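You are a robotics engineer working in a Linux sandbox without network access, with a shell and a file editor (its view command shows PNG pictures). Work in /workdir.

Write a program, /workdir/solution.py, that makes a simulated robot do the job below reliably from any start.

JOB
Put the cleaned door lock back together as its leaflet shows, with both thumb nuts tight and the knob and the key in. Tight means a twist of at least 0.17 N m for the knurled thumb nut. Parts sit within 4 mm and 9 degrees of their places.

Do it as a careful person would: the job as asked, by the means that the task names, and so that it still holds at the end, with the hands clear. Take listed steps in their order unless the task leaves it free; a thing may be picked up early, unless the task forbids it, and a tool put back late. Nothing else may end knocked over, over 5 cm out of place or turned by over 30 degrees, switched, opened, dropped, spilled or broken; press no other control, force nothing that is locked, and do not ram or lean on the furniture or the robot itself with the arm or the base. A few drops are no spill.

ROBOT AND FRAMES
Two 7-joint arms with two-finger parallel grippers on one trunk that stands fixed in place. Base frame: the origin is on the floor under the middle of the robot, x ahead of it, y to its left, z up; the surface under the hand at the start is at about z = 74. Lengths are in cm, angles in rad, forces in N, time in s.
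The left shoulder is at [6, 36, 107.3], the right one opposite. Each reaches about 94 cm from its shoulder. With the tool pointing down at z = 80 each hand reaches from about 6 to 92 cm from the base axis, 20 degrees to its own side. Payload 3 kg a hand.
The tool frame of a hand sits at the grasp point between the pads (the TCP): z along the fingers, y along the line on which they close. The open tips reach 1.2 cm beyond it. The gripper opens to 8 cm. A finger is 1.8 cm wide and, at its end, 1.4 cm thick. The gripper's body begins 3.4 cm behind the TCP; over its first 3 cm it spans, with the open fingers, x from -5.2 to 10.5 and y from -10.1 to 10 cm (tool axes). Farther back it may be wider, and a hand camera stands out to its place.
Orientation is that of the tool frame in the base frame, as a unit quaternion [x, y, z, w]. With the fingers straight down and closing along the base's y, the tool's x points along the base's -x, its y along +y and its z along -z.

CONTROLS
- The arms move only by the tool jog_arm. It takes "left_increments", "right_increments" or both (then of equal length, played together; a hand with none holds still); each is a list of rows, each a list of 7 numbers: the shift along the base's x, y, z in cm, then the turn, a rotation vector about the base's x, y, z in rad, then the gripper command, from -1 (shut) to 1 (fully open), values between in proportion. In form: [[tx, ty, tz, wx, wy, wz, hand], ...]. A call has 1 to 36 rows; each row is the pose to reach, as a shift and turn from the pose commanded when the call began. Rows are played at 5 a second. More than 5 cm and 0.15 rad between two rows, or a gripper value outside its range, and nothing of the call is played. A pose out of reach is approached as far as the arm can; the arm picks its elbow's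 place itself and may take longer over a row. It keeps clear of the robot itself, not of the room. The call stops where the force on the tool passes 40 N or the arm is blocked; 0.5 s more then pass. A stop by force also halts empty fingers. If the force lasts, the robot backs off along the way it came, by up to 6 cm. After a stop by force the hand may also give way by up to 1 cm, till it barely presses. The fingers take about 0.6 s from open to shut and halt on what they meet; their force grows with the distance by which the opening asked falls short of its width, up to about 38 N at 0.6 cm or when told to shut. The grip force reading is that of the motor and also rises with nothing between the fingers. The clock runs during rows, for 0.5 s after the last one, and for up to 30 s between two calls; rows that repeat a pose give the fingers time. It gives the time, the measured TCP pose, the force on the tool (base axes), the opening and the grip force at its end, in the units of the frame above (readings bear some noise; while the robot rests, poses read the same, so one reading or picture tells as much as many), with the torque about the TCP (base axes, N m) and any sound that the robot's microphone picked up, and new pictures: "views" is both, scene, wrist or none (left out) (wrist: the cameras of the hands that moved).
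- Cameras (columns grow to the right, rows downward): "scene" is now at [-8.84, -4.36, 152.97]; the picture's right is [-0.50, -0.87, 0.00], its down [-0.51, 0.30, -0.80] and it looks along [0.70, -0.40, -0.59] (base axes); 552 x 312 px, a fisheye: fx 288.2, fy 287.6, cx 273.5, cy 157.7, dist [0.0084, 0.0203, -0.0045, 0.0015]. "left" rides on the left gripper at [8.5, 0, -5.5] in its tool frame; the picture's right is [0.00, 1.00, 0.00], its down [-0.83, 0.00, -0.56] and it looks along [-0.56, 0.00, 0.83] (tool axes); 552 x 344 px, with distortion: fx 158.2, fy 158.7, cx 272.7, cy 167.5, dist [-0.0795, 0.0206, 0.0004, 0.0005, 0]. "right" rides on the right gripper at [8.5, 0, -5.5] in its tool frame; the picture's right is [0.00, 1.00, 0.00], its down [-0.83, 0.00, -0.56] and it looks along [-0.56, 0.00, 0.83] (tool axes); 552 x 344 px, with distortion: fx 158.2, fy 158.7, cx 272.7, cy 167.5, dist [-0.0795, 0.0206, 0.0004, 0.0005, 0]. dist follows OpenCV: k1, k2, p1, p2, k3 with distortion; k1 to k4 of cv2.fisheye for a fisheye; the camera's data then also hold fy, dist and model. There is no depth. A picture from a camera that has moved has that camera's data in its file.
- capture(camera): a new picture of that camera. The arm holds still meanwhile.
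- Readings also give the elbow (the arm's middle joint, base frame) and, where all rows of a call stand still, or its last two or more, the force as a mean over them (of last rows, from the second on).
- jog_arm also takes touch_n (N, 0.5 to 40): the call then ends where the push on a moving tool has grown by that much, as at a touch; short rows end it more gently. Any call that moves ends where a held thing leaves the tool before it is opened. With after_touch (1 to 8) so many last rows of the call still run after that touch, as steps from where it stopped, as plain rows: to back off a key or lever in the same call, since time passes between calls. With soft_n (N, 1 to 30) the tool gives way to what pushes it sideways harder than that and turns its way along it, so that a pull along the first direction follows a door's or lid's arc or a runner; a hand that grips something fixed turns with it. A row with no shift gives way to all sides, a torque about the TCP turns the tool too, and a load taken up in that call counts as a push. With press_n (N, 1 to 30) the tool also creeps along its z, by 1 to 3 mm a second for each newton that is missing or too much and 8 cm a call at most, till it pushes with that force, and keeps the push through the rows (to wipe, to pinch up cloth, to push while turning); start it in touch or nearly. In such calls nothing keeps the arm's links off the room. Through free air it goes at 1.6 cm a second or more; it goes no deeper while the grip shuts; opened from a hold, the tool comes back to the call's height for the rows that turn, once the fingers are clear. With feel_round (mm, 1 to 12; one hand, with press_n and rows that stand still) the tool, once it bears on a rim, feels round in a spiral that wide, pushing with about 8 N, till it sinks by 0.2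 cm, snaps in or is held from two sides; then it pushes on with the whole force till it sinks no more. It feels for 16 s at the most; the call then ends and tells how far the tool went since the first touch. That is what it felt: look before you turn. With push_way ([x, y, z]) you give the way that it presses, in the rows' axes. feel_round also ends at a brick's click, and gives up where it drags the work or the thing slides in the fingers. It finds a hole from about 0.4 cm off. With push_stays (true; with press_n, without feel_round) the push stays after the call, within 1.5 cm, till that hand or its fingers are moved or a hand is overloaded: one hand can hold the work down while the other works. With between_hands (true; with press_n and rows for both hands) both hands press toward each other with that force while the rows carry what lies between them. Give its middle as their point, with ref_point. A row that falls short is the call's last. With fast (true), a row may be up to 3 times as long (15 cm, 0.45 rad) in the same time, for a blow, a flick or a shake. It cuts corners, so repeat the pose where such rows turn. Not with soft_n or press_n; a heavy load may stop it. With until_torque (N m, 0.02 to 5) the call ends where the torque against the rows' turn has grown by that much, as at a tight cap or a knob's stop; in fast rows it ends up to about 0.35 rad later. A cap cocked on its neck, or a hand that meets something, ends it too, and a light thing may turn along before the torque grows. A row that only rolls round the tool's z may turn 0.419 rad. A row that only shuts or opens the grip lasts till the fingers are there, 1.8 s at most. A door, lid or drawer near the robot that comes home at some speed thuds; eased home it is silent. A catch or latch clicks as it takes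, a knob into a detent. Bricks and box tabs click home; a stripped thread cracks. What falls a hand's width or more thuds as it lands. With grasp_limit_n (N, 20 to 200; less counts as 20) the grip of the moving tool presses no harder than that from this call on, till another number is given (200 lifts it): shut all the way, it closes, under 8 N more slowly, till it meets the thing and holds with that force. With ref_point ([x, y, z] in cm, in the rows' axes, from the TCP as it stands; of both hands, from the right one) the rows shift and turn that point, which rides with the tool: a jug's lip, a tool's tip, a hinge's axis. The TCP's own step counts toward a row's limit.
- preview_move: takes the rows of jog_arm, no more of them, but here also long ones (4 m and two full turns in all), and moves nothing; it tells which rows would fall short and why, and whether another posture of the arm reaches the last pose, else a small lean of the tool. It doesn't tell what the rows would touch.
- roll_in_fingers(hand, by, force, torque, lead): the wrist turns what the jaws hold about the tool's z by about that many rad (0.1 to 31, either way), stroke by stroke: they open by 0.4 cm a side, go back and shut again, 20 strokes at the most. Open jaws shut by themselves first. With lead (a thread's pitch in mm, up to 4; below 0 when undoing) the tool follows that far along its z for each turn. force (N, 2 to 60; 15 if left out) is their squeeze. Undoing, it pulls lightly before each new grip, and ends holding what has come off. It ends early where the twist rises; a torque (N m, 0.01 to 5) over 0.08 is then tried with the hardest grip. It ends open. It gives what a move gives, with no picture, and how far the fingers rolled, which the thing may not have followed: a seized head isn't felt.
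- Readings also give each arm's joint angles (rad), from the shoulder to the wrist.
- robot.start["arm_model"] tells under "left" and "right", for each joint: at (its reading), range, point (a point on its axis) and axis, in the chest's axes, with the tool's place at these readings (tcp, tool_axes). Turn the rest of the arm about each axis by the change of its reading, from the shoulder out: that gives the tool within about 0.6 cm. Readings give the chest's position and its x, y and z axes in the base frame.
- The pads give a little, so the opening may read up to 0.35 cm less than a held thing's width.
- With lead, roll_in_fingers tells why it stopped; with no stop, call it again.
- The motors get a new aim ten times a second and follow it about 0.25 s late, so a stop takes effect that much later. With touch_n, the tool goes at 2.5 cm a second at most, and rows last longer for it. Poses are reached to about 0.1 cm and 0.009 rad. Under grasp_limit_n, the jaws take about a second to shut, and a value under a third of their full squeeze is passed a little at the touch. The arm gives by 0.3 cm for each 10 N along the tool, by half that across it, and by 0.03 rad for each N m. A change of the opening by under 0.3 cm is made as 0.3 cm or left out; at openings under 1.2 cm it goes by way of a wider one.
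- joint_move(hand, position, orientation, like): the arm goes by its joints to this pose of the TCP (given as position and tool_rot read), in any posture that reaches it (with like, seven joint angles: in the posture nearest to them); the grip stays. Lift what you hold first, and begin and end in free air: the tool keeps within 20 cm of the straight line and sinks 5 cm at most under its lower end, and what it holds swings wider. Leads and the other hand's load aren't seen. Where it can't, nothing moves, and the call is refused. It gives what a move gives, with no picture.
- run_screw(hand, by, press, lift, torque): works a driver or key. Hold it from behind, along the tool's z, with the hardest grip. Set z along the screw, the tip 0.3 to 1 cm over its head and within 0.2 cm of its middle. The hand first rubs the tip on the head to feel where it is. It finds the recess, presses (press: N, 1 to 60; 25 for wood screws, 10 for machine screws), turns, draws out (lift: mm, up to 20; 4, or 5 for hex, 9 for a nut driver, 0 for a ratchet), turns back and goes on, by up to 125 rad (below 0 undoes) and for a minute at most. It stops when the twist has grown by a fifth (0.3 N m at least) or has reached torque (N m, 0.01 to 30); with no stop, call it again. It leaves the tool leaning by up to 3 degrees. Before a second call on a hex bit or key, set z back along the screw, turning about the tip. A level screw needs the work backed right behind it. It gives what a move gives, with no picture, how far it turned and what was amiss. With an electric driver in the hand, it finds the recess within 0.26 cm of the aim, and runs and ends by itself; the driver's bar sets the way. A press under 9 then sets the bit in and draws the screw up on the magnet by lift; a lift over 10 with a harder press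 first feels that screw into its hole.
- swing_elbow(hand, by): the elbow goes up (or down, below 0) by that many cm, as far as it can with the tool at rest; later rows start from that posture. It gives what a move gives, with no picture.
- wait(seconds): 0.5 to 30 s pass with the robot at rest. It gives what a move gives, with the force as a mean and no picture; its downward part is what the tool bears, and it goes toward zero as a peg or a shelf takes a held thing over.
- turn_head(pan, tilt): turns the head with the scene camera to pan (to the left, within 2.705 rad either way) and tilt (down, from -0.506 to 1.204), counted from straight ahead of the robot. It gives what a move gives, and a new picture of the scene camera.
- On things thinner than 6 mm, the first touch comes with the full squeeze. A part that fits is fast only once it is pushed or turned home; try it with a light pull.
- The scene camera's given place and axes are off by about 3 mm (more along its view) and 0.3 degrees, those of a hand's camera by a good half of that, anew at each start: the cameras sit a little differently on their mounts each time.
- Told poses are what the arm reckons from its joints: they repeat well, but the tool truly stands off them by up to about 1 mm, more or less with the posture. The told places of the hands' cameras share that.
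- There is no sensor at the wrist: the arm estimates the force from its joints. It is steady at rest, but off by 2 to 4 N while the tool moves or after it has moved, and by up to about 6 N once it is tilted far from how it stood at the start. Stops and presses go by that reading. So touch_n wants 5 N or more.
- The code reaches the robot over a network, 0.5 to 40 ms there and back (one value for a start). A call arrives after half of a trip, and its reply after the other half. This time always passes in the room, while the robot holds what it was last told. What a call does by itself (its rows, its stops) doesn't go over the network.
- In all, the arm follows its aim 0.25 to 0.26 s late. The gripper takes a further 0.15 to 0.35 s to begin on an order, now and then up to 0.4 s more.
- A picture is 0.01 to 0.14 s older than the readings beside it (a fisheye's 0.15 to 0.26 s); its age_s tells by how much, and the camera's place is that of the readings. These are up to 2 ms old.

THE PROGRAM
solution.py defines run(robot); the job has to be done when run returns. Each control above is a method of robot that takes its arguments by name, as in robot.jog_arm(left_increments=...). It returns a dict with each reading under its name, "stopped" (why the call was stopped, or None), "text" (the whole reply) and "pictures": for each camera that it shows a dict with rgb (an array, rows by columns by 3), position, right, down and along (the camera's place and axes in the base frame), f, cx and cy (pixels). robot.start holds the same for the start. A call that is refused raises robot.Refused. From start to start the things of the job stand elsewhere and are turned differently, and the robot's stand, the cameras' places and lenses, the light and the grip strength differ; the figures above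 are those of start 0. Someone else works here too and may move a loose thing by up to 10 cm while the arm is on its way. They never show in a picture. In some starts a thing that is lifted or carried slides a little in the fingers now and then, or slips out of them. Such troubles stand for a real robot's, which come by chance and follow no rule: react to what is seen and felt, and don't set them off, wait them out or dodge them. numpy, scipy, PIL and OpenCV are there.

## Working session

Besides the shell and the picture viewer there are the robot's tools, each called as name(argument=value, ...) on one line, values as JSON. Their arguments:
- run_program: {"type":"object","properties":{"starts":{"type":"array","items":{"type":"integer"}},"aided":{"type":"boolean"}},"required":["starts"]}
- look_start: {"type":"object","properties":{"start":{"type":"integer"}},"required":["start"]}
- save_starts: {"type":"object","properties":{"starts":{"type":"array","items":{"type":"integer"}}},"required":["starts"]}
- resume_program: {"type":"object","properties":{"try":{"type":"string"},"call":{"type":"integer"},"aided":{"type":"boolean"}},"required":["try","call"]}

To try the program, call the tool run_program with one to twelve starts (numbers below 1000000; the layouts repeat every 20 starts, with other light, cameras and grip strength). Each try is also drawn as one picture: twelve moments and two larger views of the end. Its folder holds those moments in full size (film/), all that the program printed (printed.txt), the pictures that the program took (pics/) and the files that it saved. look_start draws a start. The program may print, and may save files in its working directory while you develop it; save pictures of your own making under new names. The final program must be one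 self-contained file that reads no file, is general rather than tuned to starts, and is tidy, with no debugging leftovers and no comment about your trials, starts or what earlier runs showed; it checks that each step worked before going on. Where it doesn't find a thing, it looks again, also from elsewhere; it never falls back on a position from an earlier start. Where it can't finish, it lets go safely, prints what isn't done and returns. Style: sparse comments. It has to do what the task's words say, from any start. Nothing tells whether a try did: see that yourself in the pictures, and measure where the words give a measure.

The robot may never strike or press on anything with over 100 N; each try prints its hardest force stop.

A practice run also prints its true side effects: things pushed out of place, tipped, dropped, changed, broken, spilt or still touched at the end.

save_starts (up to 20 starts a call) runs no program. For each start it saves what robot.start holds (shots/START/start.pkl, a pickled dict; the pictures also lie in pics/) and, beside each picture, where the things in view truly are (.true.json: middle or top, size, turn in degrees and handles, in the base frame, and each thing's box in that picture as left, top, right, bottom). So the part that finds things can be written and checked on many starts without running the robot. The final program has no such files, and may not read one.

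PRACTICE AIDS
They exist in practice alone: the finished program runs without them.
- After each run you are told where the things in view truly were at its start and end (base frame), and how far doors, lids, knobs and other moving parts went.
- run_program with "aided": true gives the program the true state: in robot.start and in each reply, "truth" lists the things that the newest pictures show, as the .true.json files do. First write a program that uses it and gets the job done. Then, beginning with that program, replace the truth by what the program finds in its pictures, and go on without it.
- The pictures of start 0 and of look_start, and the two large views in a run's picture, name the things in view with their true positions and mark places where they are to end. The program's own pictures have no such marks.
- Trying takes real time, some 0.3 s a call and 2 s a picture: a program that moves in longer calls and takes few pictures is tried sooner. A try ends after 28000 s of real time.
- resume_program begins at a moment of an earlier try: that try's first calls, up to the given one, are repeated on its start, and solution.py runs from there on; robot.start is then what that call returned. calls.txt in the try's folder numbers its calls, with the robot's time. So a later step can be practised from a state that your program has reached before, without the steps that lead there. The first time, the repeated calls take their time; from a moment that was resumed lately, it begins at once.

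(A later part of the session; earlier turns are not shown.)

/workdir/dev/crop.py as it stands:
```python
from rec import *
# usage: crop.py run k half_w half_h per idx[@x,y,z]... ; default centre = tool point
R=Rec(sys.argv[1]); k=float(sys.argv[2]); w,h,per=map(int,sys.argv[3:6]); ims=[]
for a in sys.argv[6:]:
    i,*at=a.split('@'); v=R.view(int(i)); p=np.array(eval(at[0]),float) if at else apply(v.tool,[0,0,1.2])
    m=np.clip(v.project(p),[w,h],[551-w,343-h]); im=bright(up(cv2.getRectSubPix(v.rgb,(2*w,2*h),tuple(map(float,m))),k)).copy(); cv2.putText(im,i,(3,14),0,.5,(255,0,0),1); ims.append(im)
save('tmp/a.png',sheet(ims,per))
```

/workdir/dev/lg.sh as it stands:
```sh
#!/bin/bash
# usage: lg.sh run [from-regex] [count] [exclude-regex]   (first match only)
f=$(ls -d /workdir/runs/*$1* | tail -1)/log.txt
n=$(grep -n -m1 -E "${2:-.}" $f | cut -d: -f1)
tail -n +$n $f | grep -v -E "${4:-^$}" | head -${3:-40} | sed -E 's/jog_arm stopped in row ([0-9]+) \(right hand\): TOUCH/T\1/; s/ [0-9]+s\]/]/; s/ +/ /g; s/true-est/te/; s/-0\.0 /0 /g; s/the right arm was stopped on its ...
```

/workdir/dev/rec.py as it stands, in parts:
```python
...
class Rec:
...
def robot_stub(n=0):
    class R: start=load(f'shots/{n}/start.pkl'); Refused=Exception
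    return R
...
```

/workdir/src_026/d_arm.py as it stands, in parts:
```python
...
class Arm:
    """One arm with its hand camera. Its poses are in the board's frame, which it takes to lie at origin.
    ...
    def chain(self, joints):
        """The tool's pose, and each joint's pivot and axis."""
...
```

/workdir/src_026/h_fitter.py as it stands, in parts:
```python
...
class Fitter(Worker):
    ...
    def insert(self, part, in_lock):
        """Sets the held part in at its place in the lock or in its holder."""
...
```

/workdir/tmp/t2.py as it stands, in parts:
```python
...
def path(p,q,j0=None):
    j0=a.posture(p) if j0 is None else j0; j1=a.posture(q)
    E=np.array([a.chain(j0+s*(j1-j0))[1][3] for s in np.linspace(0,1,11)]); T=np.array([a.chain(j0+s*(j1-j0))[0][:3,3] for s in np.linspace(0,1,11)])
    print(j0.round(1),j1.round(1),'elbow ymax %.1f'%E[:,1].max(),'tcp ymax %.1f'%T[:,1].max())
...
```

```bash
cd /workdir && for s in 83 108 100 105 109; do echo "== $s"; W=175 bash dev/lg.sh 026_start$s 'DROP key' 34 'others|check_case|recover|swing_to|TROUBLE' | sed '/GIVE UP\|verify.*key ok/q'; done
```

```text
== 83
[560] DROP key 1.0 [-1.06 -3.47 8.18] yaw 0.8 tilt 0.1
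[562] -> WAY: DROPPED
[573] inspect v160 key 0.66 [-1.4 -2.83 0.64] yaw 40.7 tilt 93.2 te [-0.64 -1.36 -0.18] yaw 80 tilt 90 
[573] next_move right key cost 13.1 open 2.9 lean 1 -> [-2.64 3.5 3.09] yaw -105.2 tilt 93.2 
[580] grip key v163 0.41 w 2.36/2.4 F 36.2 hold [.01 0 -.03] 
[582] check_hold v164 0.16/0.25 [-.01 0 0](0 0 0) 
[587] step down 0.03 F [.20 .50 1.90] 
[596] inspect v165 key 0.54 [-9.17 5.29 1.92] yaw 109.6 tilt 96.8 te [ 0.15 -0.07 -0.33] yaw 35 tilt 89 
[602] inspect v165 key 0.54 [-9.09 5.34 2.43] yaw 80.3 tilt 104.2 te [ 0.14 -0.09 -0.42] yaw 35 tilt 89 
[602] inspect v165 key ASTRAY 0.60 [-3.33 9.45 1.23] yaw -121.5 tilt 87.2 te [-0.19 -0.28 -0.21] yaw 35 tilt 89 (12s)
[608] inspect v171 key 0.77 [-3.58 9.2 1.26] yaw 94.3 tilt 90.2 te [ 0.07 -0.05 -0.06] yaw 35 tilt 89 
[608] next_move right key cost 9.5 open 1.6 lean 1 -> [-5.73 -0.08 3.61] yaw 149.4 tilt 90.2 
[616] grip key v174 0.58 w 0.49/0.56 F 36.0 hold [.03 0 -.06] 
[618] check_hold v175 0.43/0.27 [0 -.05 0](0 0 2) 
[622] step down 0.06 F [-.80 -.90 4.60] 
[631] inspect v176 key 0.63 [-6.29 -2.37 4.53] yaw -111.1 tilt 125.8 te [ 0.05 -0.11 -0.06] yaw -111 tilt 125 
[631] next_move right key cost 4.1 open 2.2 lean 16 -> [-2.75 3.89 3.59] yaw 85.2 tilt 90.0 
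[638] grip key v179 0.43 w 0.48/0.44 F 35.7 hold [-.04 0 -.06] 
[640] check_hold v180 0.42/0.42 [0 -.01 0](0 0 0) 
[644] step down -0.00 F [.20 .50 2.50] 
[654] inspect v181 key 0.39 [-10.47 4.79 0.26] yaw 10.3 tilt 49.1 te [ 0.23 -0.14 -0.11] yaw 166 tilt 121 
[660] inspect v181 key 0.43 [-4.37 2.54 2.19] yaw 156.6 tilt 98.9 te [-0.23 0.26 0.72] yaw 166 tilt 121 
[660] inspect v181 key ASTRAY 0.50 [-10.83 5.02 1.45] yaw 95.2 tilt 75.5 te [-0.02 0.06 0.08] yaw 166 tilt 121 (12s)
[678] survey key:0.39@10,18 kno:1.15@15,3 (12s)
[689] inspect v196 key 0.21 [ 9.8 18.79 -0.91] yaw -5.3 tilt 9.7 te [-17.54 -14.35 -0.06] yaw 166 tilt 121 
[709] survey key:0.45@-11,5 kno:1.18@15,3 (17s)
[715] inspect v208 key 0.60 [-5.02 3.21 4.12] yaw 163.5 tilt 120.9 te [ 0.07 -0.02 0.01] yaw 166 tilt 121 
[715] next_move right key cost 3.0 open 2.2 lean 1 -> [-6.01 -0.32 3.59] yaw -171.5 tilt 90.0 
[721] grip key v211 0.42 w 0.49/0.44 F 36.3 hold [0 0 -.06] 
[723] check_hold v212 0.43/0.54 [-.06 -.03 -.02](0 0 -1) 
[727] step touch 0.12 F [.60 2.10 3.00] 
[738] inspect v213 key 0.61 [-4.99 -1.06 0.72] yaw -22.8 tilt 84.4 te [-0.49 -0.61 1.53] yaw -109 tilt 129 
[738] next_move right key cost 8.9 open 2.2 lean 14 -> [ 0.42 -0.5 3.08] yaw 6.3 tilt 84.4 
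[745] grip key v216 0.39 w 0.49/0.44 F 35.7 hold [.09 0 .04] 
== 108
[456] DROP key 0.65 [ 5.71 -0.19 5.61] yaw -0.5 tilt 0.5
[458] -> WAY: DROPPED
[469] inspect v140 key 0.26 [ 5.01 -3.66 2.05] yaw -53.7 tilt 104.7 te [ 2.2 2.1 -0.89] yaw -148 tilt 90 
[478] inspect v140 key 0.26 [ 7.01 -0.75 5.94] yaw 116.1 tilt 150.2 te [ 1.22 0.76 -2.69] yaw -148 tilt 90 
[478] inspect v140 key ASTRAY 0.89 [7.97 3.23 0.43] yaw -147.6 tilt 91.7 te [ 0.09 -0.01 -0.03] yaw -148 tilt 90 (10s)
[484] inspect v146 key 0.89 [8.05 3.26 0.32] yaw -148.4 tilt 90.6 te [ 0.06 -0.02 0.01] yaw -148 tilt 90 
[484] next_move right key cost 12.7 open 2.9 lean 1 -> [13.45 1.9 3.33] yaw -45.8 tilt 90.6 
[493] grip key v149 0.48 w 2.38/2.4 F 37.2 hold [.03 0 .01] 
[495] check_hold v150 0.20/0.25 [-.02 -.01 0](0 0 0) 
[499] step down 0.00 F [.10 -.70 .70] 
[508] inspect v151 key 0.60 [13.41 1.95 3.12] yaw -45.8 tilt 88.3 te [ 0.44 -0.27 0.08] yaw -35 tilt 90 
[508] next_move right key cost 7.2 open 4.2 lean 29 -> lock 
[514] grip key v154 0.45 w 2.38/2.4 F 37.1 hold [0 0 .02] 
[516] check_hold v155 0.42/0.65 [.28 0 .36](0 7 0) SLID 
[520] check_hold v156 0.47/0.53 [-.04 0 -.04](0 0 0) 
[522] check_hold v157 0.47/0.51 [-.04 -.01 -.06](0 0 0) 
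[525] step touch 2.08 F [1.60 .20 -2.20] 
[526] ! jog_arm the right tool went since the first touch: [-0.41, 0.12, -2.66] stopped in row 2 (right hand): it sank and bears again, or is held from two sides
[526] feel_in True [-.13 -.42 -2.65](-1 0 -1) F [3.00 .20 -2.50] 
[527] step down -0.02 F [1.00 -.90 -4.00] 
[527] insert key short -0.15 camera yaw 90 
[546] verify v161 key* BAD 0.10/0.12[-.14 -.35 -.15](-1 0 0) te [-0.2 -1.18 -0.95] yaw 4 tilt 90 lock 0.55 [-.21 .08 0](0 0 1) case te [.10 .06] 0 
[552] inspect v164 key 0.40 [-2.15 -8.5 3.17] yaw 64.7 tilt 106.7 te [-0.2 0.01 0.5 ] yaw 4 tilt 90 
[559] inspect v164 key 0.40 [-1.48 -8.77 3.02] yaw -26.6 tilt 103.5 te [0.24 0.27 0.47] yaw 4 tilt 90 
[559] inspect v164 key ASTRAY 0.59 [-1.8 -8.74 2.62] yaw -177.4 tilt 91.4 te [-0.02 0.08 0.16] yaw 4 tilt 90 (12s)
[559] -> there is no room to take the key
[565] inspect v170 key 0.47 [-1.73 -8.71 2.74] yaw -176.4 tilt 91.4 te [-0.01 0.05 0.05] yaw 4 tilt 90 
[571] inspect v170 key 0.48 [-1.7 -8.7 2.47] yaw -176.3 tilt 87.8 te [0.03 0.05 0.1 ] yaw 4 tilt 90 
[571] inspect v170 key ASTRAY 0.73 [-1.85 -8.73 2.68] yaw -177.7 tilt 89.6 te [ 0.08 0.07 -0.01] yaw 4 tilt 90 (12s)
[571] next_move right key cost 9.4 open 4.2 lean 1 -> [14.98 5.45 3.39] yaw 22.4 tilt 89.6 
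[578] grip key v176 0.49 w 2.38/2.4 F 36.7 hold [-.03 0 .02] 
[580] check_hold v177 0.30/0.34 [-.02 -.01 0](0 0 0) 
[585] step down 0.01 F [.40 -.90 -1.30] 
[594] inspect v178 key 0.82 [14.7 5.44 3.38] yaw 25.7 tilt 90.2 te [ 0.11 0.08 -0.06] yaw -155 tilt 90 
== 100
[469] DROP key 0.9 [ 0.61 -2.67 5.61] yaw 1.0 tilt 0.3
[471] -> WAY: DROPPED
[482] inspect v134 key 0.37 [ 0.9 -7.36 0.12] yaw -162.9 tilt 76.9 te [-1.57 -2.64 -0.54] yaw 103 tilt 90 
[488] inspect v134 key 0.28 [ 2.84 -3.8 0.12] yaw -66.5 tilt 88.4 te [-1.41 -1.7 0.14] yaw 103 tilt 90 
[488] inspect v134 key ASTRAY 0.72 [-6.73 -2.55 0.65] yaw 32.6 tilt 93.2 te [ 3.21 -1.43 -0.09] yaw 103 tilt 90 (10s)
[494] inspect v140 key 0.71 [-6.46 -2.33 0.31] yaw 28.9 tilt 90.1 te [ 3.12 -1.54 0.05] yaw 103 tilt 90 
[494] next_move right key cost 10.7 open 3.4 lean 1 -> [16.33 5.59 3.24] yaw 2.7 tilt 90.1 
[499] ! T8
[499] -> the fingers didn't get down to the key
[508] inspect v144 key 0.74 [-5.78 -2.06 0.17] yaw 21.4 tilt 89.0 te [ 2.84 -1.62 0.14] yaw 103 tilt 90 
[508] next_move right key cost 10.3 open 3.4 lean 1 -> [12.63 2.17 3.23] yaw 86.1 tilt 89.0 
[514] ! T9
[514] -> the fingers didn't get down to the key
[523] inspect v148 key 0.67 [-0.29 -2.83 0.94] yaw 144.1 tilt 96.1 te [ 0.7 -1.3 -0.21] yaw 103 tilt 90 
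[523] next_move right key cost 14.1 open 2.9 lean 2 -> [4.34 1.61 3.48] yaw -42.8 tilt 96.1 
[530] grip key v151 0.43 w 2.35/2.4 F 42.2 hold [-.04 0 .01] 
[532] check_hold v152 0.15/0.28 [-.02 .01 0](0 0 0) 
[537] step down 0.00 F [1.40 .90 -.50] 
[546] inspect v153 key 0.64 [6.28 3.02 0.27] yaw 156.9 tilt 89.5 te [-1.36 2.53 0.06] yaw 77 tilt 90 
[546] next_move right key cost 10.0 open 3.4 lean 2 -> [16.58 5.63 3.23] yaw 0.7 tilt 89.5 
[552] ! T9
[552] -> the fingers didn't get down to the key
[561] inspect v157 key 0.68 [6.17 3.14 0.09] yaw 156.8 tilt 88.0 te [-1.46 2.41 0.16] yaw 77 tilt 90 
[561] next_move right key cost 11.2 open 3.4 lean 1 -> [16.59 2.7 3.22] yaw -122.6 tilt 88.0 
[568] ! T10
[568] -> the fingers didn't get down to the key
[577] inspect v161 key 1.01 [2.88 9.5 0.28] yaw 76.7 tilt 89.6 te [-0.13 -0.04 0.05] yaw 77 tilt 90 
[577] next_move right key cost 12.4 open 1.6 lean 3 -> [13.5 4.56 3.35] yaw 43.6 tilt 89.6 
[584] grip key v164 0.52 w 0.48/0.56 F 41.7 hold [.08 0 -.02] 
[586] check_hold v165 0.38/0.37 [0 -.03 0](0 0 -2) 
[590] step down 0.04 F [-.10 .50 .90] 
[599] inspect v166 key 0.93 [13.57 4.69 3.33] yaw 41.2 tilt 89.7 te [-0.13 -0.03 0.01] yaw 42 tilt 90 
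[599] next_move right key cost 7.3 open 4.2 lean 30 -> lock 
[606] grip key v169 0.48 w 2.38/2.4 F 42.7 hold [-.02 0 0] 
== 105
[638] DROP key 0.05 [18.88 3.08 8.24] yaw 0.3 tilt 0.5
[640] -> WAY: DROPPED
[653] inspect v191 key 0.33 [18.88 -1.94 0.33] yaw 126.6 tilt 78.5 te [-1.95 -2.75 -0.67] yaw 153 tilt 90 
[662] inspect v191 key 0.31 [19.37 3.45 3.17] yaw 22.4 tilt 112.7 te [-0.21 -2.23 -1.52] yaw 153 tilt 90 
[662] inspect v191 key ASTRAY 0.82 [20.42 1.15 0.29] yaw -26.4 tilt 90.1 te [-0.16 0.01 0.05] yaw 153 tilt 90 (10s)
[670] inspect v197 key 0.81 [20.38 1.19 0.51] yaw -26.4 tilt 92.0 te [-0.12 -0.04 -0.06] yaw 153 tilt 90 
[670] next_move right key cost 11.5 open 3.4 lean 3 -> [-2.99 -2.81 3. ] yaw -69.1 tilt 92.0 
[678] grip key v200 0.48 w 2.37/2.4 F 37.2 hold [-.10 0 -.01] 
[680] check_hold v201 0.30/0.33 [-.04 .01 0](0 0 0) 
[684] step down -0.01 F [-5.30 -3.00 -.80] 
[693] inspect v202 key 0.51 [-2.85 -3.15 2.82] yaw -73.3 tilt 91.1 te [-0.04 -0.31 -0.02] yaw 99 tilt 90 
[699] inspect v202 key 0.53 [-2.84 -3.13 2.71] yaw -72.7 tilt 90.5 te [-0.06 -0.29 0.05] yaw 99 tilt 90 
[699] inspect v202 key ASTRAY 0.70 [-2.68 -3.83 2.24] yaw -80.7 tilt 85.9 te [-0.13 -0.01 0.25] yaw 99 tilt 90 (12s)
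[699] next_move right key cost 6.7 open 4.2 lean 39 -> lock 
[705] grip key v208 0.50 w 2.39/2.4 F 37.3 hold [-.03 0 .09] 
[707] check_hold v209 0.42/0.48 [.01 .02 .01](0 0 1) 
[712] check_hold v210 0.25/0.25 [-.01 0 0](0 0 -1) 
[714] check_hold v211 0.24/0.34 [0 .02 0](-1 0 0) 
[716] step touch 2.06 F [-2.80 1.60 .80] 
[717] ! jog_arm the right tool went since the first touch: [0.6, 0.1, -0.15]
[717] feel_in False [-.11 .60 -.15](0 0 0) F [-4.80 2.70 8.40] 
[723] check_hold v212 0.46/0.47 [-.07 -.03 -.05](0 0 -1) 
[728] check_hold v213 0.33/0.30 [.02 .07 -.02](-1 0 0) 
[730] check_hold v214 0.33/0.34 [.03 .07 -.03](-1 0 1) 
[735] step touch 1.91 F [-3.40 .20 -.20] 
[736] ! jog_arm the right tool went since the first touch: [0.28, -0.37, -4.39] stopped in row 2 (right hand): it sank and bears again, or is held from two sides
[736] feel_in True [.36 .31 -4.38](3 0 0) F [-2.00 2.30 2.30] 
[738] step down -0.02 F [-4.00 2.40 .20] 
[738] insert key short -0.16 camera yaw 92 
[757] verify v218 key* BAD 0.10/0.12[.17 .58 -.16](3 0 0) te [-0.63 1.95 -0.9 ] yaw -179 tilt 90 lock 0.51 [.12 .08 0](0 0 1) case te [-.18 0] 1 
[763] inspect v221 key 0.15 [-2.07 -5.28 0. ] yaw 102.8 tilt 0.0 te [ 0.41 4.06 -0.66] yaw -179 tilt 90 
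[770] inspect v221 key 0.13 [-1.88 -5.24 6.82] yaw -128.1 tilt 177.9 te [ 0.35 4.05 -0.68] yaw -179 tilt 90 
[770] inspect v221 key ASTRAY 0.55 [ 3.9 -4.27 1.15] yaw -98.5 tilt 73.9 te [-2.32 2.55 0.64] yaw -179 tilt 90 (9s)
[770] next_move right key cost 9.4 open 4.2 lean 3 -> [-4.36 -0.96 2.61] yaw -29.1 tilt 73.9 
== 109
[570] DROP key 1.0 [-0.98 -3.66 5.68] yaw 0.9 tilt 0.2
[572] -> WAY: DROPPED
[583] inspect v167 key 0.28 [-1.08 -3.72 0.09] yaw 0.8 tilt 3.7 te [-0.01 0.31 0.3 ] yaw 2 tilt 5 
[590] inspect v167 key 0.24 [-0.12 -4.02 -0.03] yaw -3.9 tilt 10.3 te [-0.46 0.17 0.48] yaw 2 tilt 5 
[590] inspect v167 key ASTRAY 0.54 [-1.04 -3.73 0.46] yaw 0.9 tilt 5.3 te [-0. 0.12 -0.06] yaw 2 tilt 5 (11s)
[600] inspect v173 knob 0.69 [18.15 9.16 0. ] yaw -129.6 tilt 0.0 te [-0.04 0.07 -0.05] yaw 141 tilt 0 
[600] next_move right knob cost 0.0 open 6.2 lean 0 -> lock 
[606] grip knob v176 0.57 w 4.26/4.4 F 37.2 hold [.01 0 .01] 
[608] check_hold v177 0.35/0.45 [0 -.04 0](0 0 0) 
[610] DROP knob 0.8 [5.04 3.95 4.98] yaw -22.6 tilt 0.7
[612] -> WAY: DROPPED
[623] inspect v178 knob 0.09 [5.48 6.1 0. ] yaw -41.2 tilt 0.0 te [-4.57 -9.73 2.26] yaw -32 tilt 151 
[632] inspect v178 knob 0.13 [ 5.08 4.01 -0. ] yaw -68.3 tilt 0.0 te [-4.17 -7.65 2.26] yaw -32 tilt 151 
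[632] inspect v178 knob ASTRAY 0.47 [ 5.72 -1.28 3.82] yaw 69.9 tilt 95.0 te [-1.75 -1.37 1.95] yaw -32 tilt 151 (15s)
[651] survey kno:0.09@28,-7 (12s)
[662] inspect v193 knob 0.09 [29.43 -9.23 5.51] yaw 176.6 tilt 171.4 te [-28.17 5.93 3.18] yaw -32 tilt 151 
[673] inspect v193 knob 0.10 [27.39 -6.72 0.81] yaw -114.3 tilt 85.4 te [-29.36 4.55 4.42] yaw -32 tilt 151 
[673] inspect v193 knob ASTRAY 0.41 [30.43 -8.66 5.24] yaw 17.5 tilt 154.0 te [-30.55 6.02 3.15] yaw -32 tilt 151 (12s)
[693] survey kno:0.10@16,3 (11s)
[699] inspect v208 knob 0.12 [ 1.12 -1.69 0.4 ] yaw 155.0 tilt 23.2 te [ 1.06 -1.85 2.11] yaw -32 tilt 151 
[706] inspect v208 knob 0.15 [ 0.63 -0.63 0.16] yaw -62.8 tilt 26.2 te [ 1.62 -0.36 2.43] yaw -25 tilt 173 
[706] inspect v208 knob ASTRAY 0.43 [ 1.02 -6.39 0.75] yaw -6.0 tilt 56.9 te [-0.29 1.96 2.97] yaw -25 tilt 173 (13s)
[724] survey kno:0.18@24,-14 (11s)
[733] inspect v223 knob 0.09 [ 25.14 -10.96 6.38] yaw 88.7 tilt 166.4 te [-24.53 9.87 2.26] yaw -25 tilt 173 
[740] inspect v223 knob 0.06 [ 25.91 -14.16 0.53] yaw 178.4 tilt 28.5 te [-23.39 12.77 2.12] yaw -25 tilt 173 
[740] inspect v223 knob ASTRAY 0.40 [ 28.49 -16.72 4.48] yaw 103.1 tilt 134.7 te [-29.71 14.47 3.28] yaw -25 tilt 173 (9s)
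[758] survey kno:0.12@15,3 (12s)
[766] inspect v238 knob 0.26 [14.79 3.41 0.63] yaw -6.6 tilt 0.0 te [-13.77 -5.15 1.62] yaw -25 tilt 173 
[774] inspect v238 knob 0.12 [16.83 4.58 0.35] yaw -82.1 tilt 0.0 te [-15.81 -6.31 1.91] yaw -25 tilt 173 
[774] inspect v238 knob ASTRAY 0.14 [7.7 4.48 0.46] yaw 124.3 tilt 0.0 te [-6.68 -6.22 1.79] yaw -25 tilt 173 (13s)
[793] survey kno:0.10@27,-9 (12s)
[804] inspect v253 knob 0.15 [27.31 -8.09 0.15] yaw -134.7 tilt 79.1 te [-28.89 8.19 4.73] yaw -25 tilt 173 
[814] inspect v253 knob 0.24 [27.3 -8.55 0.26] yaw -129.8 tilt 80.0 te [-29.06 8.37 4.67] yaw -25 tilt 173 
[814] inspect v253 knob ASTRAY 0.41 [35.95 -7.46 -0.21] yaw -176.5 tilt 74.4 te [-32.46 7.63 4.83] yaw -25 tilt 173 (9s)
```

```bash
cd /workdir && cat src/c_w_search.py; python dev/crop.py 026_start98 3 60 45 3 174@16,3,0 175@16,3,0 176@16,3,0 && cp tmp/a.png tmp/a1.png && python dev/crop.py 026_start100 3 60 45 3 140@-4,-6,1 141@-4,-6,1 142@-4,-6,1 && cp tmp/a.png tmp/a2.png && python dev/crop.py 026_start109 3 60 45 3 208@1,-2,4 209@1,-2,4 210@1,-2,4 && python -c "
import cv2,numpy as np
cv2.imwrite('tmp/a.png',np.vstack([cv2.imread(f) for f in ('tmp/a1.png','tmp/a2.png','tmp/a.png')]))"
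```

```text
class Hull:
    """How much each cell of a block of space shows one material in all the views."""

    def __init__(self, views, material, low, high, cell, shape=None):
        self.low, self.cell = low, cell
        self.grid = np.stack(np.meshgrid(*[np.arange(a, b, cell) for a, b in zip(low, high)], indexing="ij"), -1)
        steepness = np.array([unit(view.eye - self.grid[:, :, :1] * [1, 1, 0])[..., 2:] ** 3 for view in views])
        shown, counted = sum(weight * sample(view.showing(material, shape), view.project(self.grid))
                             for view, weight in zip(views, steepness / steepness.max(0))).transpose(3, 0, 1, 2)
        self.values = (shown / np.maximum(counted, min(len(views), 1.5))) ** 2

    def at(self, points):
        return ndimage.map_coordinates(self.values, np.moveaxis((points - self.low) / self.cell, -1, 0), order=1)

    def match(self, shape, axes, centres):
        """For many poses at once: the material on the shape's upper side, less that just beside it."""
        points, normals, beside = shape.probes
        up = axes[:, 2] @ normals.T
        inside, outside = (self.at(centres[:, None] + (points + gap * normals) @ axes.transpose(0, 2, 1))
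                           for gap in (-0.1, 0.55))
        return (np.average(inside, 1, shape.paints(points + shape.centre) * (np.maximum(up, 0) + 0.1))
                - 0.8 * np.average(outside, 1, beside * (1 - up ** 2) + 1e-6))

    def search(self, shape, ground, allowed, count, lifts):
        """Likely poses of the shape, the best first. ground gives the height under points; the shape may lie lifts over it."""
        rng = np.random.default_rng(0)
        top = self.values.max(2)
        odds = (top * (1.05 - ndimage.uniform_filter(top, round(7 / self.cell))) ** 2 * allowed(self.grid[:, :, 0])).ravel()
        spots = self.grid[:, :, 0].reshape(-1, 3)[rng.choice(len(odds), count, p=(odds + 1e-9) / (odds + 1e-9).sum())]
        spots[:, 2] = rng.choice(lifts, count)
        odd = rng.random(count) < 0.5
        turns = Rotation.from_rotvec(Z * rng.uniform(0, 2 * np.pi, (count, 1)))
        turns = turns * Rotation.from_rotvec(odd[:, None] * rng.normal(size=(count, 3)) * rng.choice([0.4, 1.5], (count, 1)))

        def rate(turns, spots):
            axes, centres = turns.as_matrix(), spots * [1, 1, 0]
            placed = centres[:, None] + shape.probes[0] @ axes.transpose(0, 2, 1)
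            centres[:, 2] = (ground(placed) - placed[..., 2]).max(1) + spots[:, 2]
            return self.match(shape, axes, centres) - 0.06 * spots[:, 2] - 0.06 * odd - ~allowed(centres), centres

        merit, centres = rate(turns, spots)
        for size in np.geomspace(1, 0.12, 30):
            spin = size * rng.normal(size=(count, 3)) * np.where(odd[:, None], 1, Z) * min(0.6, 1.6 / shape.radius)
            new_turns = Rotation.from_rotvec(spin) * turns
            new_spots = spots + size * rng.normal(size=(count, 3)) * (0.4 + 0.15 * shape.radius) * [1, 1, 0.4]
            new_spots[:, 2] = np.clip(new_spots[:, 2], 0, max(lifts) + 1)
            new_merit, new_centres = rate(new_turns, new_spots)
            better = new_merit > merit
            turns[better], spots[better] = new_turns[better], new_spots[better]
            merit[better], centres[better] = new_merit[better], new_centres[better]
        order = np.argsort(-merit)
        return [frame(centre - axes @ shape.centre, axes) for centre, axes in zip(centres[order], turns.as_matrix()[order])]
```

View /workdir/tmp/a.png

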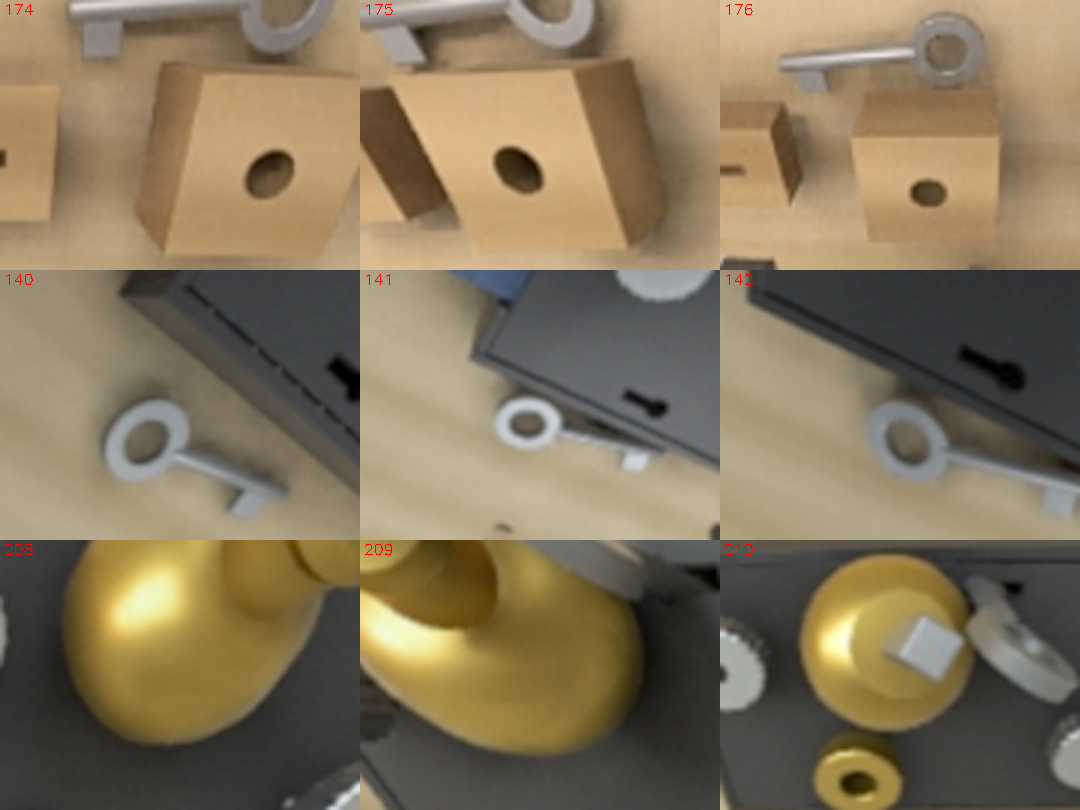

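```bash
cd /workdir && for f in runs/026_*/log.txt; do awk -v f=$(echo $f | cut -c15-17) '/DROP [a-z]/{p=($4!="key"); if(p){printf "\n%s %s %s %s:",f,$4,$5,$6}} /left the tool/&&/TROUBLE/&&/travel/{p=1; printf "\n%s natural:",f} p&&/inspect/{n=NF; for(i=1;i<=NF;i++) if($i ~ /^[01]\.[0-9][0-9]$/){m=$i;break}; t=$0; sub(/.*tilt /,"",t); sub(/ .*/,"",t); printf " %s%s(t%s)",($0~/ASTRAY/?"A":""),m,t} p&&/survey/{printf " S"} p&&/next_move/{printf " M%s",($0~/-> lock/?"l":"s")} p&&/\] ->/{printf " X"} p&&/verify/{printf " V%s",($0~/ ok /?"ok":"BAD"); if($0~/ ok /)p=0}' $f | cut -c1-260; done; echo; W=170 bash dev/lg.sh 026_start105 'DROP spring' 16 'others|check_case|recover|swing_to|TROUBLE'; grep -n "hardest" runs/026_start83/log.txt | head -1 | cut -c1-200
```

```text
100 latch 0.7 [-17.25: X 1.02(t8) Ml Vok
100 knob 0.2 [14.65: X 0.90(t0) Ml Vok

102 dead bolt 0.9: X 0.29(t90) 0.29(t90) A0.87(t90) Ms 1.12(t0) Ml X 1.10(t0) Ml Vok
102 spring 1.0 [11.81: X 0.76(t9) Vok

105 dead bolt 0.5: X 1.01(t2) Ms 1.02(t0) Ml Vok
105 spring 0.8 [4.19: X 0.46(t81) 0.42(t81) A0.61(t81) S Vok

108 cover 1.0 [-0.12: X 0.17(t0) 0.15(t0) A0.88(t0) S 1.01(t0) Ml VBAD 1.05(t0) Ml
108 second nut 1.0: X 0.10(t0) 0.21(t0) A0.98(t0) Ml VBAD 0.88(t0) Ml

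109 follower 0.8 [-2.93: X 0.27(t0) 0.29(t0) A0.77(t0) Ms
109 natural: X 0.91(t0) Ml
109 natural: X 0.89(t0) Ms 0.92(t0) Ml Vok
109 natural: X 0.67(t63) Vok
109 cover 0.85 [-1.82: X 0.22(t5) 0.10(t5) A0.75(t5) S Ml Vok
109 knob 0.8 [5.04: X 0.09(t151) 0.13(t151) A0.47(t151) S 0.09(t151) 0.10(t151) A0.41(t151) S 0.12(t151) 0.15(t173) A0.43(t173) S 0.09(t173) 0.06(t173) A0.40(t173) S 0.26(t173) 0.12(t173) A0.14(t173) S 0.15(t173) 0.24(t173) A0.41(t173) S X 0.12(t173) 0.27(t173

83/ latch 1.0 [-2.55: X 0.23(t32) 0.28(t32) A0.97(t32) Ml Vok
83/ cover 0.5 [-6.36: X 0.38(t19) 0.31(t19) A0.82(t19) S 0.72(t19) 0.54(t19) A0.79(t19) Ml Vok

96/ copper lever 0.9: X 0.60(t0) 0.17(t0) A1.12(t0) 1.11(t0) Ml Vok
96/ knob 0.5 [9.39: X 0.83(t0) Ml Vok

97/ follower 1.0 [2.2: X 0.47(t0) 0.41(t0) A0.94(t0) 0.77(t0) S Ml Vok
97/ first nut 0.9: X 0.20(t0) 0.08(t0) A0.89(t0) S Ml VBAD 0.86(t90) Ms 0.99(t0) Ml VBAD 0.92(t0) Ml

98/ brass lever 1.0: X 0.71(t0) 0.70(t0) A1.19(t0) 1.26(t0) Ml Vok
98/ knob 1.0 [2.21: X 0.51(t0) 0.30(t0) A0.88(t0)

[364] DROP spring 0.8 [4.19 0.51 3.71] yaw 54.4 tilt 2.6
[366] -> WAY: DROPPED
[379] inspect v98 spring 0.46 [2.58 2.59 0.62] yaw 95.3 tilt 0.0 te [ 3.06 -3. -0.18] yaw 117 tilt 81 
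[385] inspect v98 spring 0.42 [2.72 2.89 0. ] yaw -63.2 tilt 0.0 te [ 2.93 -3.29 0.44] yaw 117 tilt 81 
[385] inspect v98 spring ASTRAY 0.61 [ 5.89 -0.47 0.36] yaw -63.9 tilt 0.0 te [-0.24 0.06 0.08] yaw 117 tilt 81 (8s)
[385] GONE key te [-0.1 0.09 0.04] yaw 0 tilt 0
[405] survey spr:0.61@6,-0 cov:1.20@-18,6 fir:1.00@25,8 sec:0.99@21,10 key:0.75@23,3 kno:1.13@15,3 (29s)
[412] verify v112 lat ok 0.58/0.60[.10 -.02 0](0 0 0) te [-0.16 -0.01 0.06] yaw 0 tilt 0 lock 0.50 [-.05 .01 0](0 0 0) case te [-.11 .07] 0 
[412] -> there is no room to take the spring
[418] inspect v115 spring 0.56 [ 7.02 0.15 -0. ] yaw -90.2 tilt 0.0 te [-1.37 -0.56 0.44] yaw 117 tilt 81 
[424] verify v118 lat ok 0.59/0.59[.11 0 0](0 0 0) te [-0.19 -0.04 0.06] yaw 0 tilt 0 lock 0.52 [-.03 .02 0](0 0 0) case te [-.13 .06] 0 
[424] next_move right spring cost 5.2 open 1.7 lean 14 -> [ 6. -11. 0.01] yaw -150.0 tilt 0.0 
[427] -> the spring isn't where it was
[438] inspect v122 spring 0.50 [ 6.9 0.34 -0. ] yaw -89.6 tilt 0.0 te [-1.25 -0.75 0.44] yaw 117 tilt 81 
[444] inspect v122 spring 0.23 [8.78 2.29 0.72] yaw 90.0 tilt 0.0 te [-3.13 -2.7 -0.28] yaw 117 tilt 81 
[444] inspect v122 spring ASTRAY 0.46 [ 6.1 -0.44 0.7 ] yaw -59.3 tilt 0.0 te [-0.45 0.04 -0.26] yaw 117 tilt 81 (8s)
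130:[442 852s]    ! jog_arm stops so far: 1, the hardest at 64 N stopped in row 3 (right hand): the force on the tool passed its limit at 64 N (the readings are from after the stop)
```

```bash
cd /workdir && W=190 bash dev/lg.sh 026_start83 'DROP cover' 22 'others|recover|swing_to' | tail -16; python dev/crop.py 026_start105 4 45 35 3 115@5.6,-.4,1 116@5.6,-.4,1 117@5.6,-.4,1; grep -n "hand_boxes\b" -A16 src/a_geometry.py | head -60
```

```text
[386] inspect v101 cover ASTRAY 0.82 [-6.34 7.87 1.45] yaw 2.1 tilt 18.7 te [ 0.08 -0.03 -0.03] yaw 2 tilt 19 (14s)
[386] GONE key te [ 0.09 -0.05 -0.02] yaw 0 tilt 0
[406] survey cov:0.51@-6,9 fir:1.07@22,-6 sec:1.03@-3,-18 key:0.81@23,3 kno:1.02@15,3 (27s)
[413] inspect v116 cover 0.72 [-6.3 7.88 1.41] yaw 2.2 tilt 18.7 te [ 0.04 -0.04 0.01] yaw 2 tilt 19 
[421] inspect v116 cover 0.54 [-6.33 8.04 1.71] yaw 1.6 tilt 174.5 te [0.08 0.09 1.06] yaw 2 tilt 19 
[421] inspect v116 cover ASTRAY 0.79 [-6.3 7.92 1.43] yaw 2.2 tilt 18.8 te [ 0.04 -0.08 -0.01] yaw 2 tilt 19 (16s)
[421] next_move right cover cost 1.2 open 3.8 lean 19 -> lock 
[429] grip cover v122 0.67 w 2.69/2.78 F 36.4 hold [-.09 0 .02] 
[431] check_hold v123 0.65/0.71 [.03 -.02 0](0 0 0) 
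[434] check_hold v124 0.63/0.64 [.03 0 .01](0 0 0) 
[434] check_case 1:0.55 [-.05 0 0](0 0 0) 
[436] check_hold v125 0.41/0.54 [.05 0 -.01](0 0 0) 
[436] check_case 1:0.67 [.01 -.02 0](0 0 0) 
[441] step touch 0.40 F [.90 0 -1.30] 
[442] ! jog_arm stops so far: 1, the hardest at 64 N stopped in row 3 (right hand): the force on the tool passed its limit at 64 N (the readings are from after the stop)
[442] rock None [.06 .06 -.28](0 0 0) F [-1.10 1.10 -2.10] 
259:def hand_boxes(opening):
260-    """The hand as boxes (low corner, high corner) in the tool frame; the first six are the fingers."""
261-    half = opening / 2
262-    finger = [((-0.9, half, -0.6), (0.9, half + 1.4, 1.2)), ((-1.0, half, -1.3), (1.0, half + 1.9, -0.6)),
263-              ((-1.05, half, -3.4), (1.05, half + 2.65, -1.3))]
264-    other = [((a[0], -b[1], a[2]), (b[0], -a[1], b[2])) for a, b in finger]
265-    return np.array(finger + other + [
266-        ((-2.2, -10.2, -4.5), (2.2, 10.2, -3.4)), ((-3.0, -10.4, -10.0), (3.0, 10.4, -4.5)),
267-        ((-5.3, -1.9, -8.5), (-2.7, 1.9, -4.4)), ((2.7, -1.0, -10.0), (7.5, 1.0, -6.5)),
268-        ((-5.5, -5.5, -28.0), (5.5, 5.5, -10.0)), ((7.4, -1.9, -9.0), (11.0, 1.9, -4.6))])
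269-
270-
271-@cache
272-def hand_points():
273-    """Points over the shut hand, piece by piece."""
274-    def faces(low, high, spacing):
275-        lines = [np.linspace(a, b, int(np.ceil((b - a) / spacing)) + 1) for a, b in zip(low, high)]
--
279:    boxes = hand_boxes(1e-6)
280-    return dict(corners=np.array([(x, y, 1.2) for x in (-0.9, 0.9) for y in (-1.4, -1e-6, 1e-6, 1.4)]),
281-                tips=np.vstack([faces(*b, 0.36) for b in boxes[[0, 3]]]),
282-                body=np.vstack([faces(*b, max(1, 0.2 * (b[1, 2] - b[0, 2]))) for b in boxes[6:]]),
283-                fingers=np.vstack([faces(*b, 0.55) for b in boxes[[1, 2, 4, 5]]]))
284-
285-
286-def lowest_of_hand(tools, openings):
287-    """The height of the hand's lowest point, for many poses."""
288:    up, boxes = tools[..., 2, :3], hand_boxes(0)
289-    lowest = up @ boxes.mean(1).T - np.abs(up) @ (boxes[:, 1] - boxes[:, 0]).T / 2
290-    lowest[..., :6] -= np.abs(up[..., 1:2]) * openings[:, None] / 2
291-    return tools[..., 2, 3] + lowest.min(-1)
```

View /workdir/tmp/a.png

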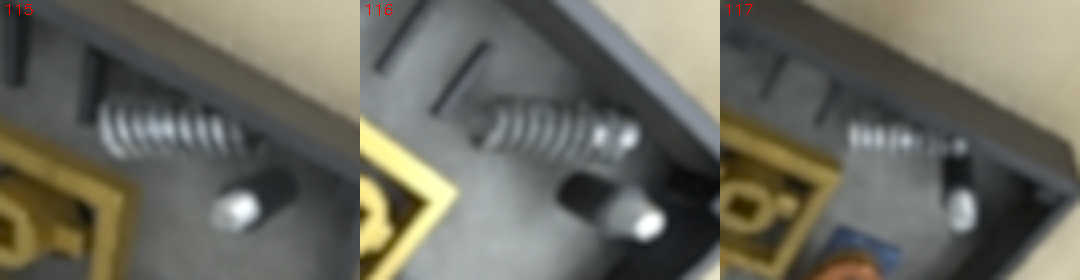

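```bash
cd /workdir && cat > /tmp/s.py <<'E'
import sys; sys.path.insert(0,'dev')
from rec import *
a=Arm(robot_stub(3),'right'); print(a.limits.T)
for run,i in (('026_start83',125),('025_start90',33),('026_start83',123)):
    R=Rec(run); r=R.r[i]; print(run,r['joints'],r['pose'][:3,3],a.chain(r['joints'])[1][[3,5]])
E
python /tmp/s.py; grep -h "hardest" runs/02[3456]_*/log.txt | grep "passed its limit" | grep "! " | cut -c1-130 | head -20; grep -c "passed its limit" runs/02[3456]_*/log.txt | grep -v ":0"; W=190 bash dev/lg.sh 026_start83 '^\[442' 6
```

```text
[[-2.862 -1.728 -2.862  0.105 -2.862 -0.576 -3.648]
 [ 2.862  1.728  2.862  3.037  2.862  3.124  2.077]]
026_start83 [-0.08   0.445  0.588  2.416 -0.628  0.419  0.241] [45.67 -8.92 79.86] [[ 26.103 -33.024 132.868]
 [ 41.221 -16.617 100.543]]
025_start90 [ 0.613  0.389  0.084  2.475 -0.129  0.283 -2.327] [41.33 -5.22 78.11] [[ 21.627 -24.163 133.422]
 [ 35.18  -11.524  98.792]]
026_start83 [-0.019  0.824  0.651  1.808 -0.38   0.972 -0.024] [53.82 -2.17 78.64] [[ 33.741 -31.53  123.948]
 [ 54.665  -8.126 100.346]]
[332 601s]    ! jog_arm stops so far: 1, the hardest at 40 N stopped in row 4 (right hand): the force on the tool passed its limit
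[914 2067s]    ! jog_arm stops so far: 1, the hardest at 76 N stopped in row 2 (right hand): the force on the tool passed its limi
[1085 2455s]    ! jog_arm stops so far: 2, the hardest at 76 N stopped in row 2 (right hand): the force on the tool passed its lim
[531 994s]    ! jog_arm the right tool went since the first touch: [-0.2, 0.37, -0.02] stops so far: 1, the hardest at 40 N stoppe
[662 1310s]    ! jog_arm stops so far: 2, the hardest at 40 N stopped in row 4 (right hand): the force on the tool passed its limi
[116 218s]    ! jog_arm stops so far: 1, the hardest at 40 N stopped in row 17 (right hand): the force on the tool passed its limi
[442 852s]    ! jog_arm stops so far: 1, the hardest at 64 N stopped in row 3 (right hand): the force on the tool passed its limit
runs/023_start60/log.txt:1
runs/023_start69/log.txt:2
runs/025_start82/log.txt:2
runs/025_start90/log.txt:1
runs/026_start83/log.txt:1
[442] ! jog_arm stops so far: 1, the hardest at 64 N stopped in row 3 (right hand): the force on the tool passed its limit at 64 N (the readings are from after the stop)
[442] rock None [.06 .06 -.28](0 0 0) F [-1.10 1.10 -2.10] 
[442] insert cover short 0.01 camera yaw 316 
[451] verify v126 cov ok 0.45/0.46[.02 .03 0](0 0 0) te [ 0.05 -0.09 -0. ] yaw 1 tilt 0 lock 0.56 [.33 .31 0](0 0 1) case te [.07 -.07] 1 
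 others 
[461] inspect v129 first nut 1.00 [21.69 -5.66 -0. ] yaw -62.7 tilt 0.0 te [ 0.09 -0.08 -0.07] yaw -26 tilt 0 
```

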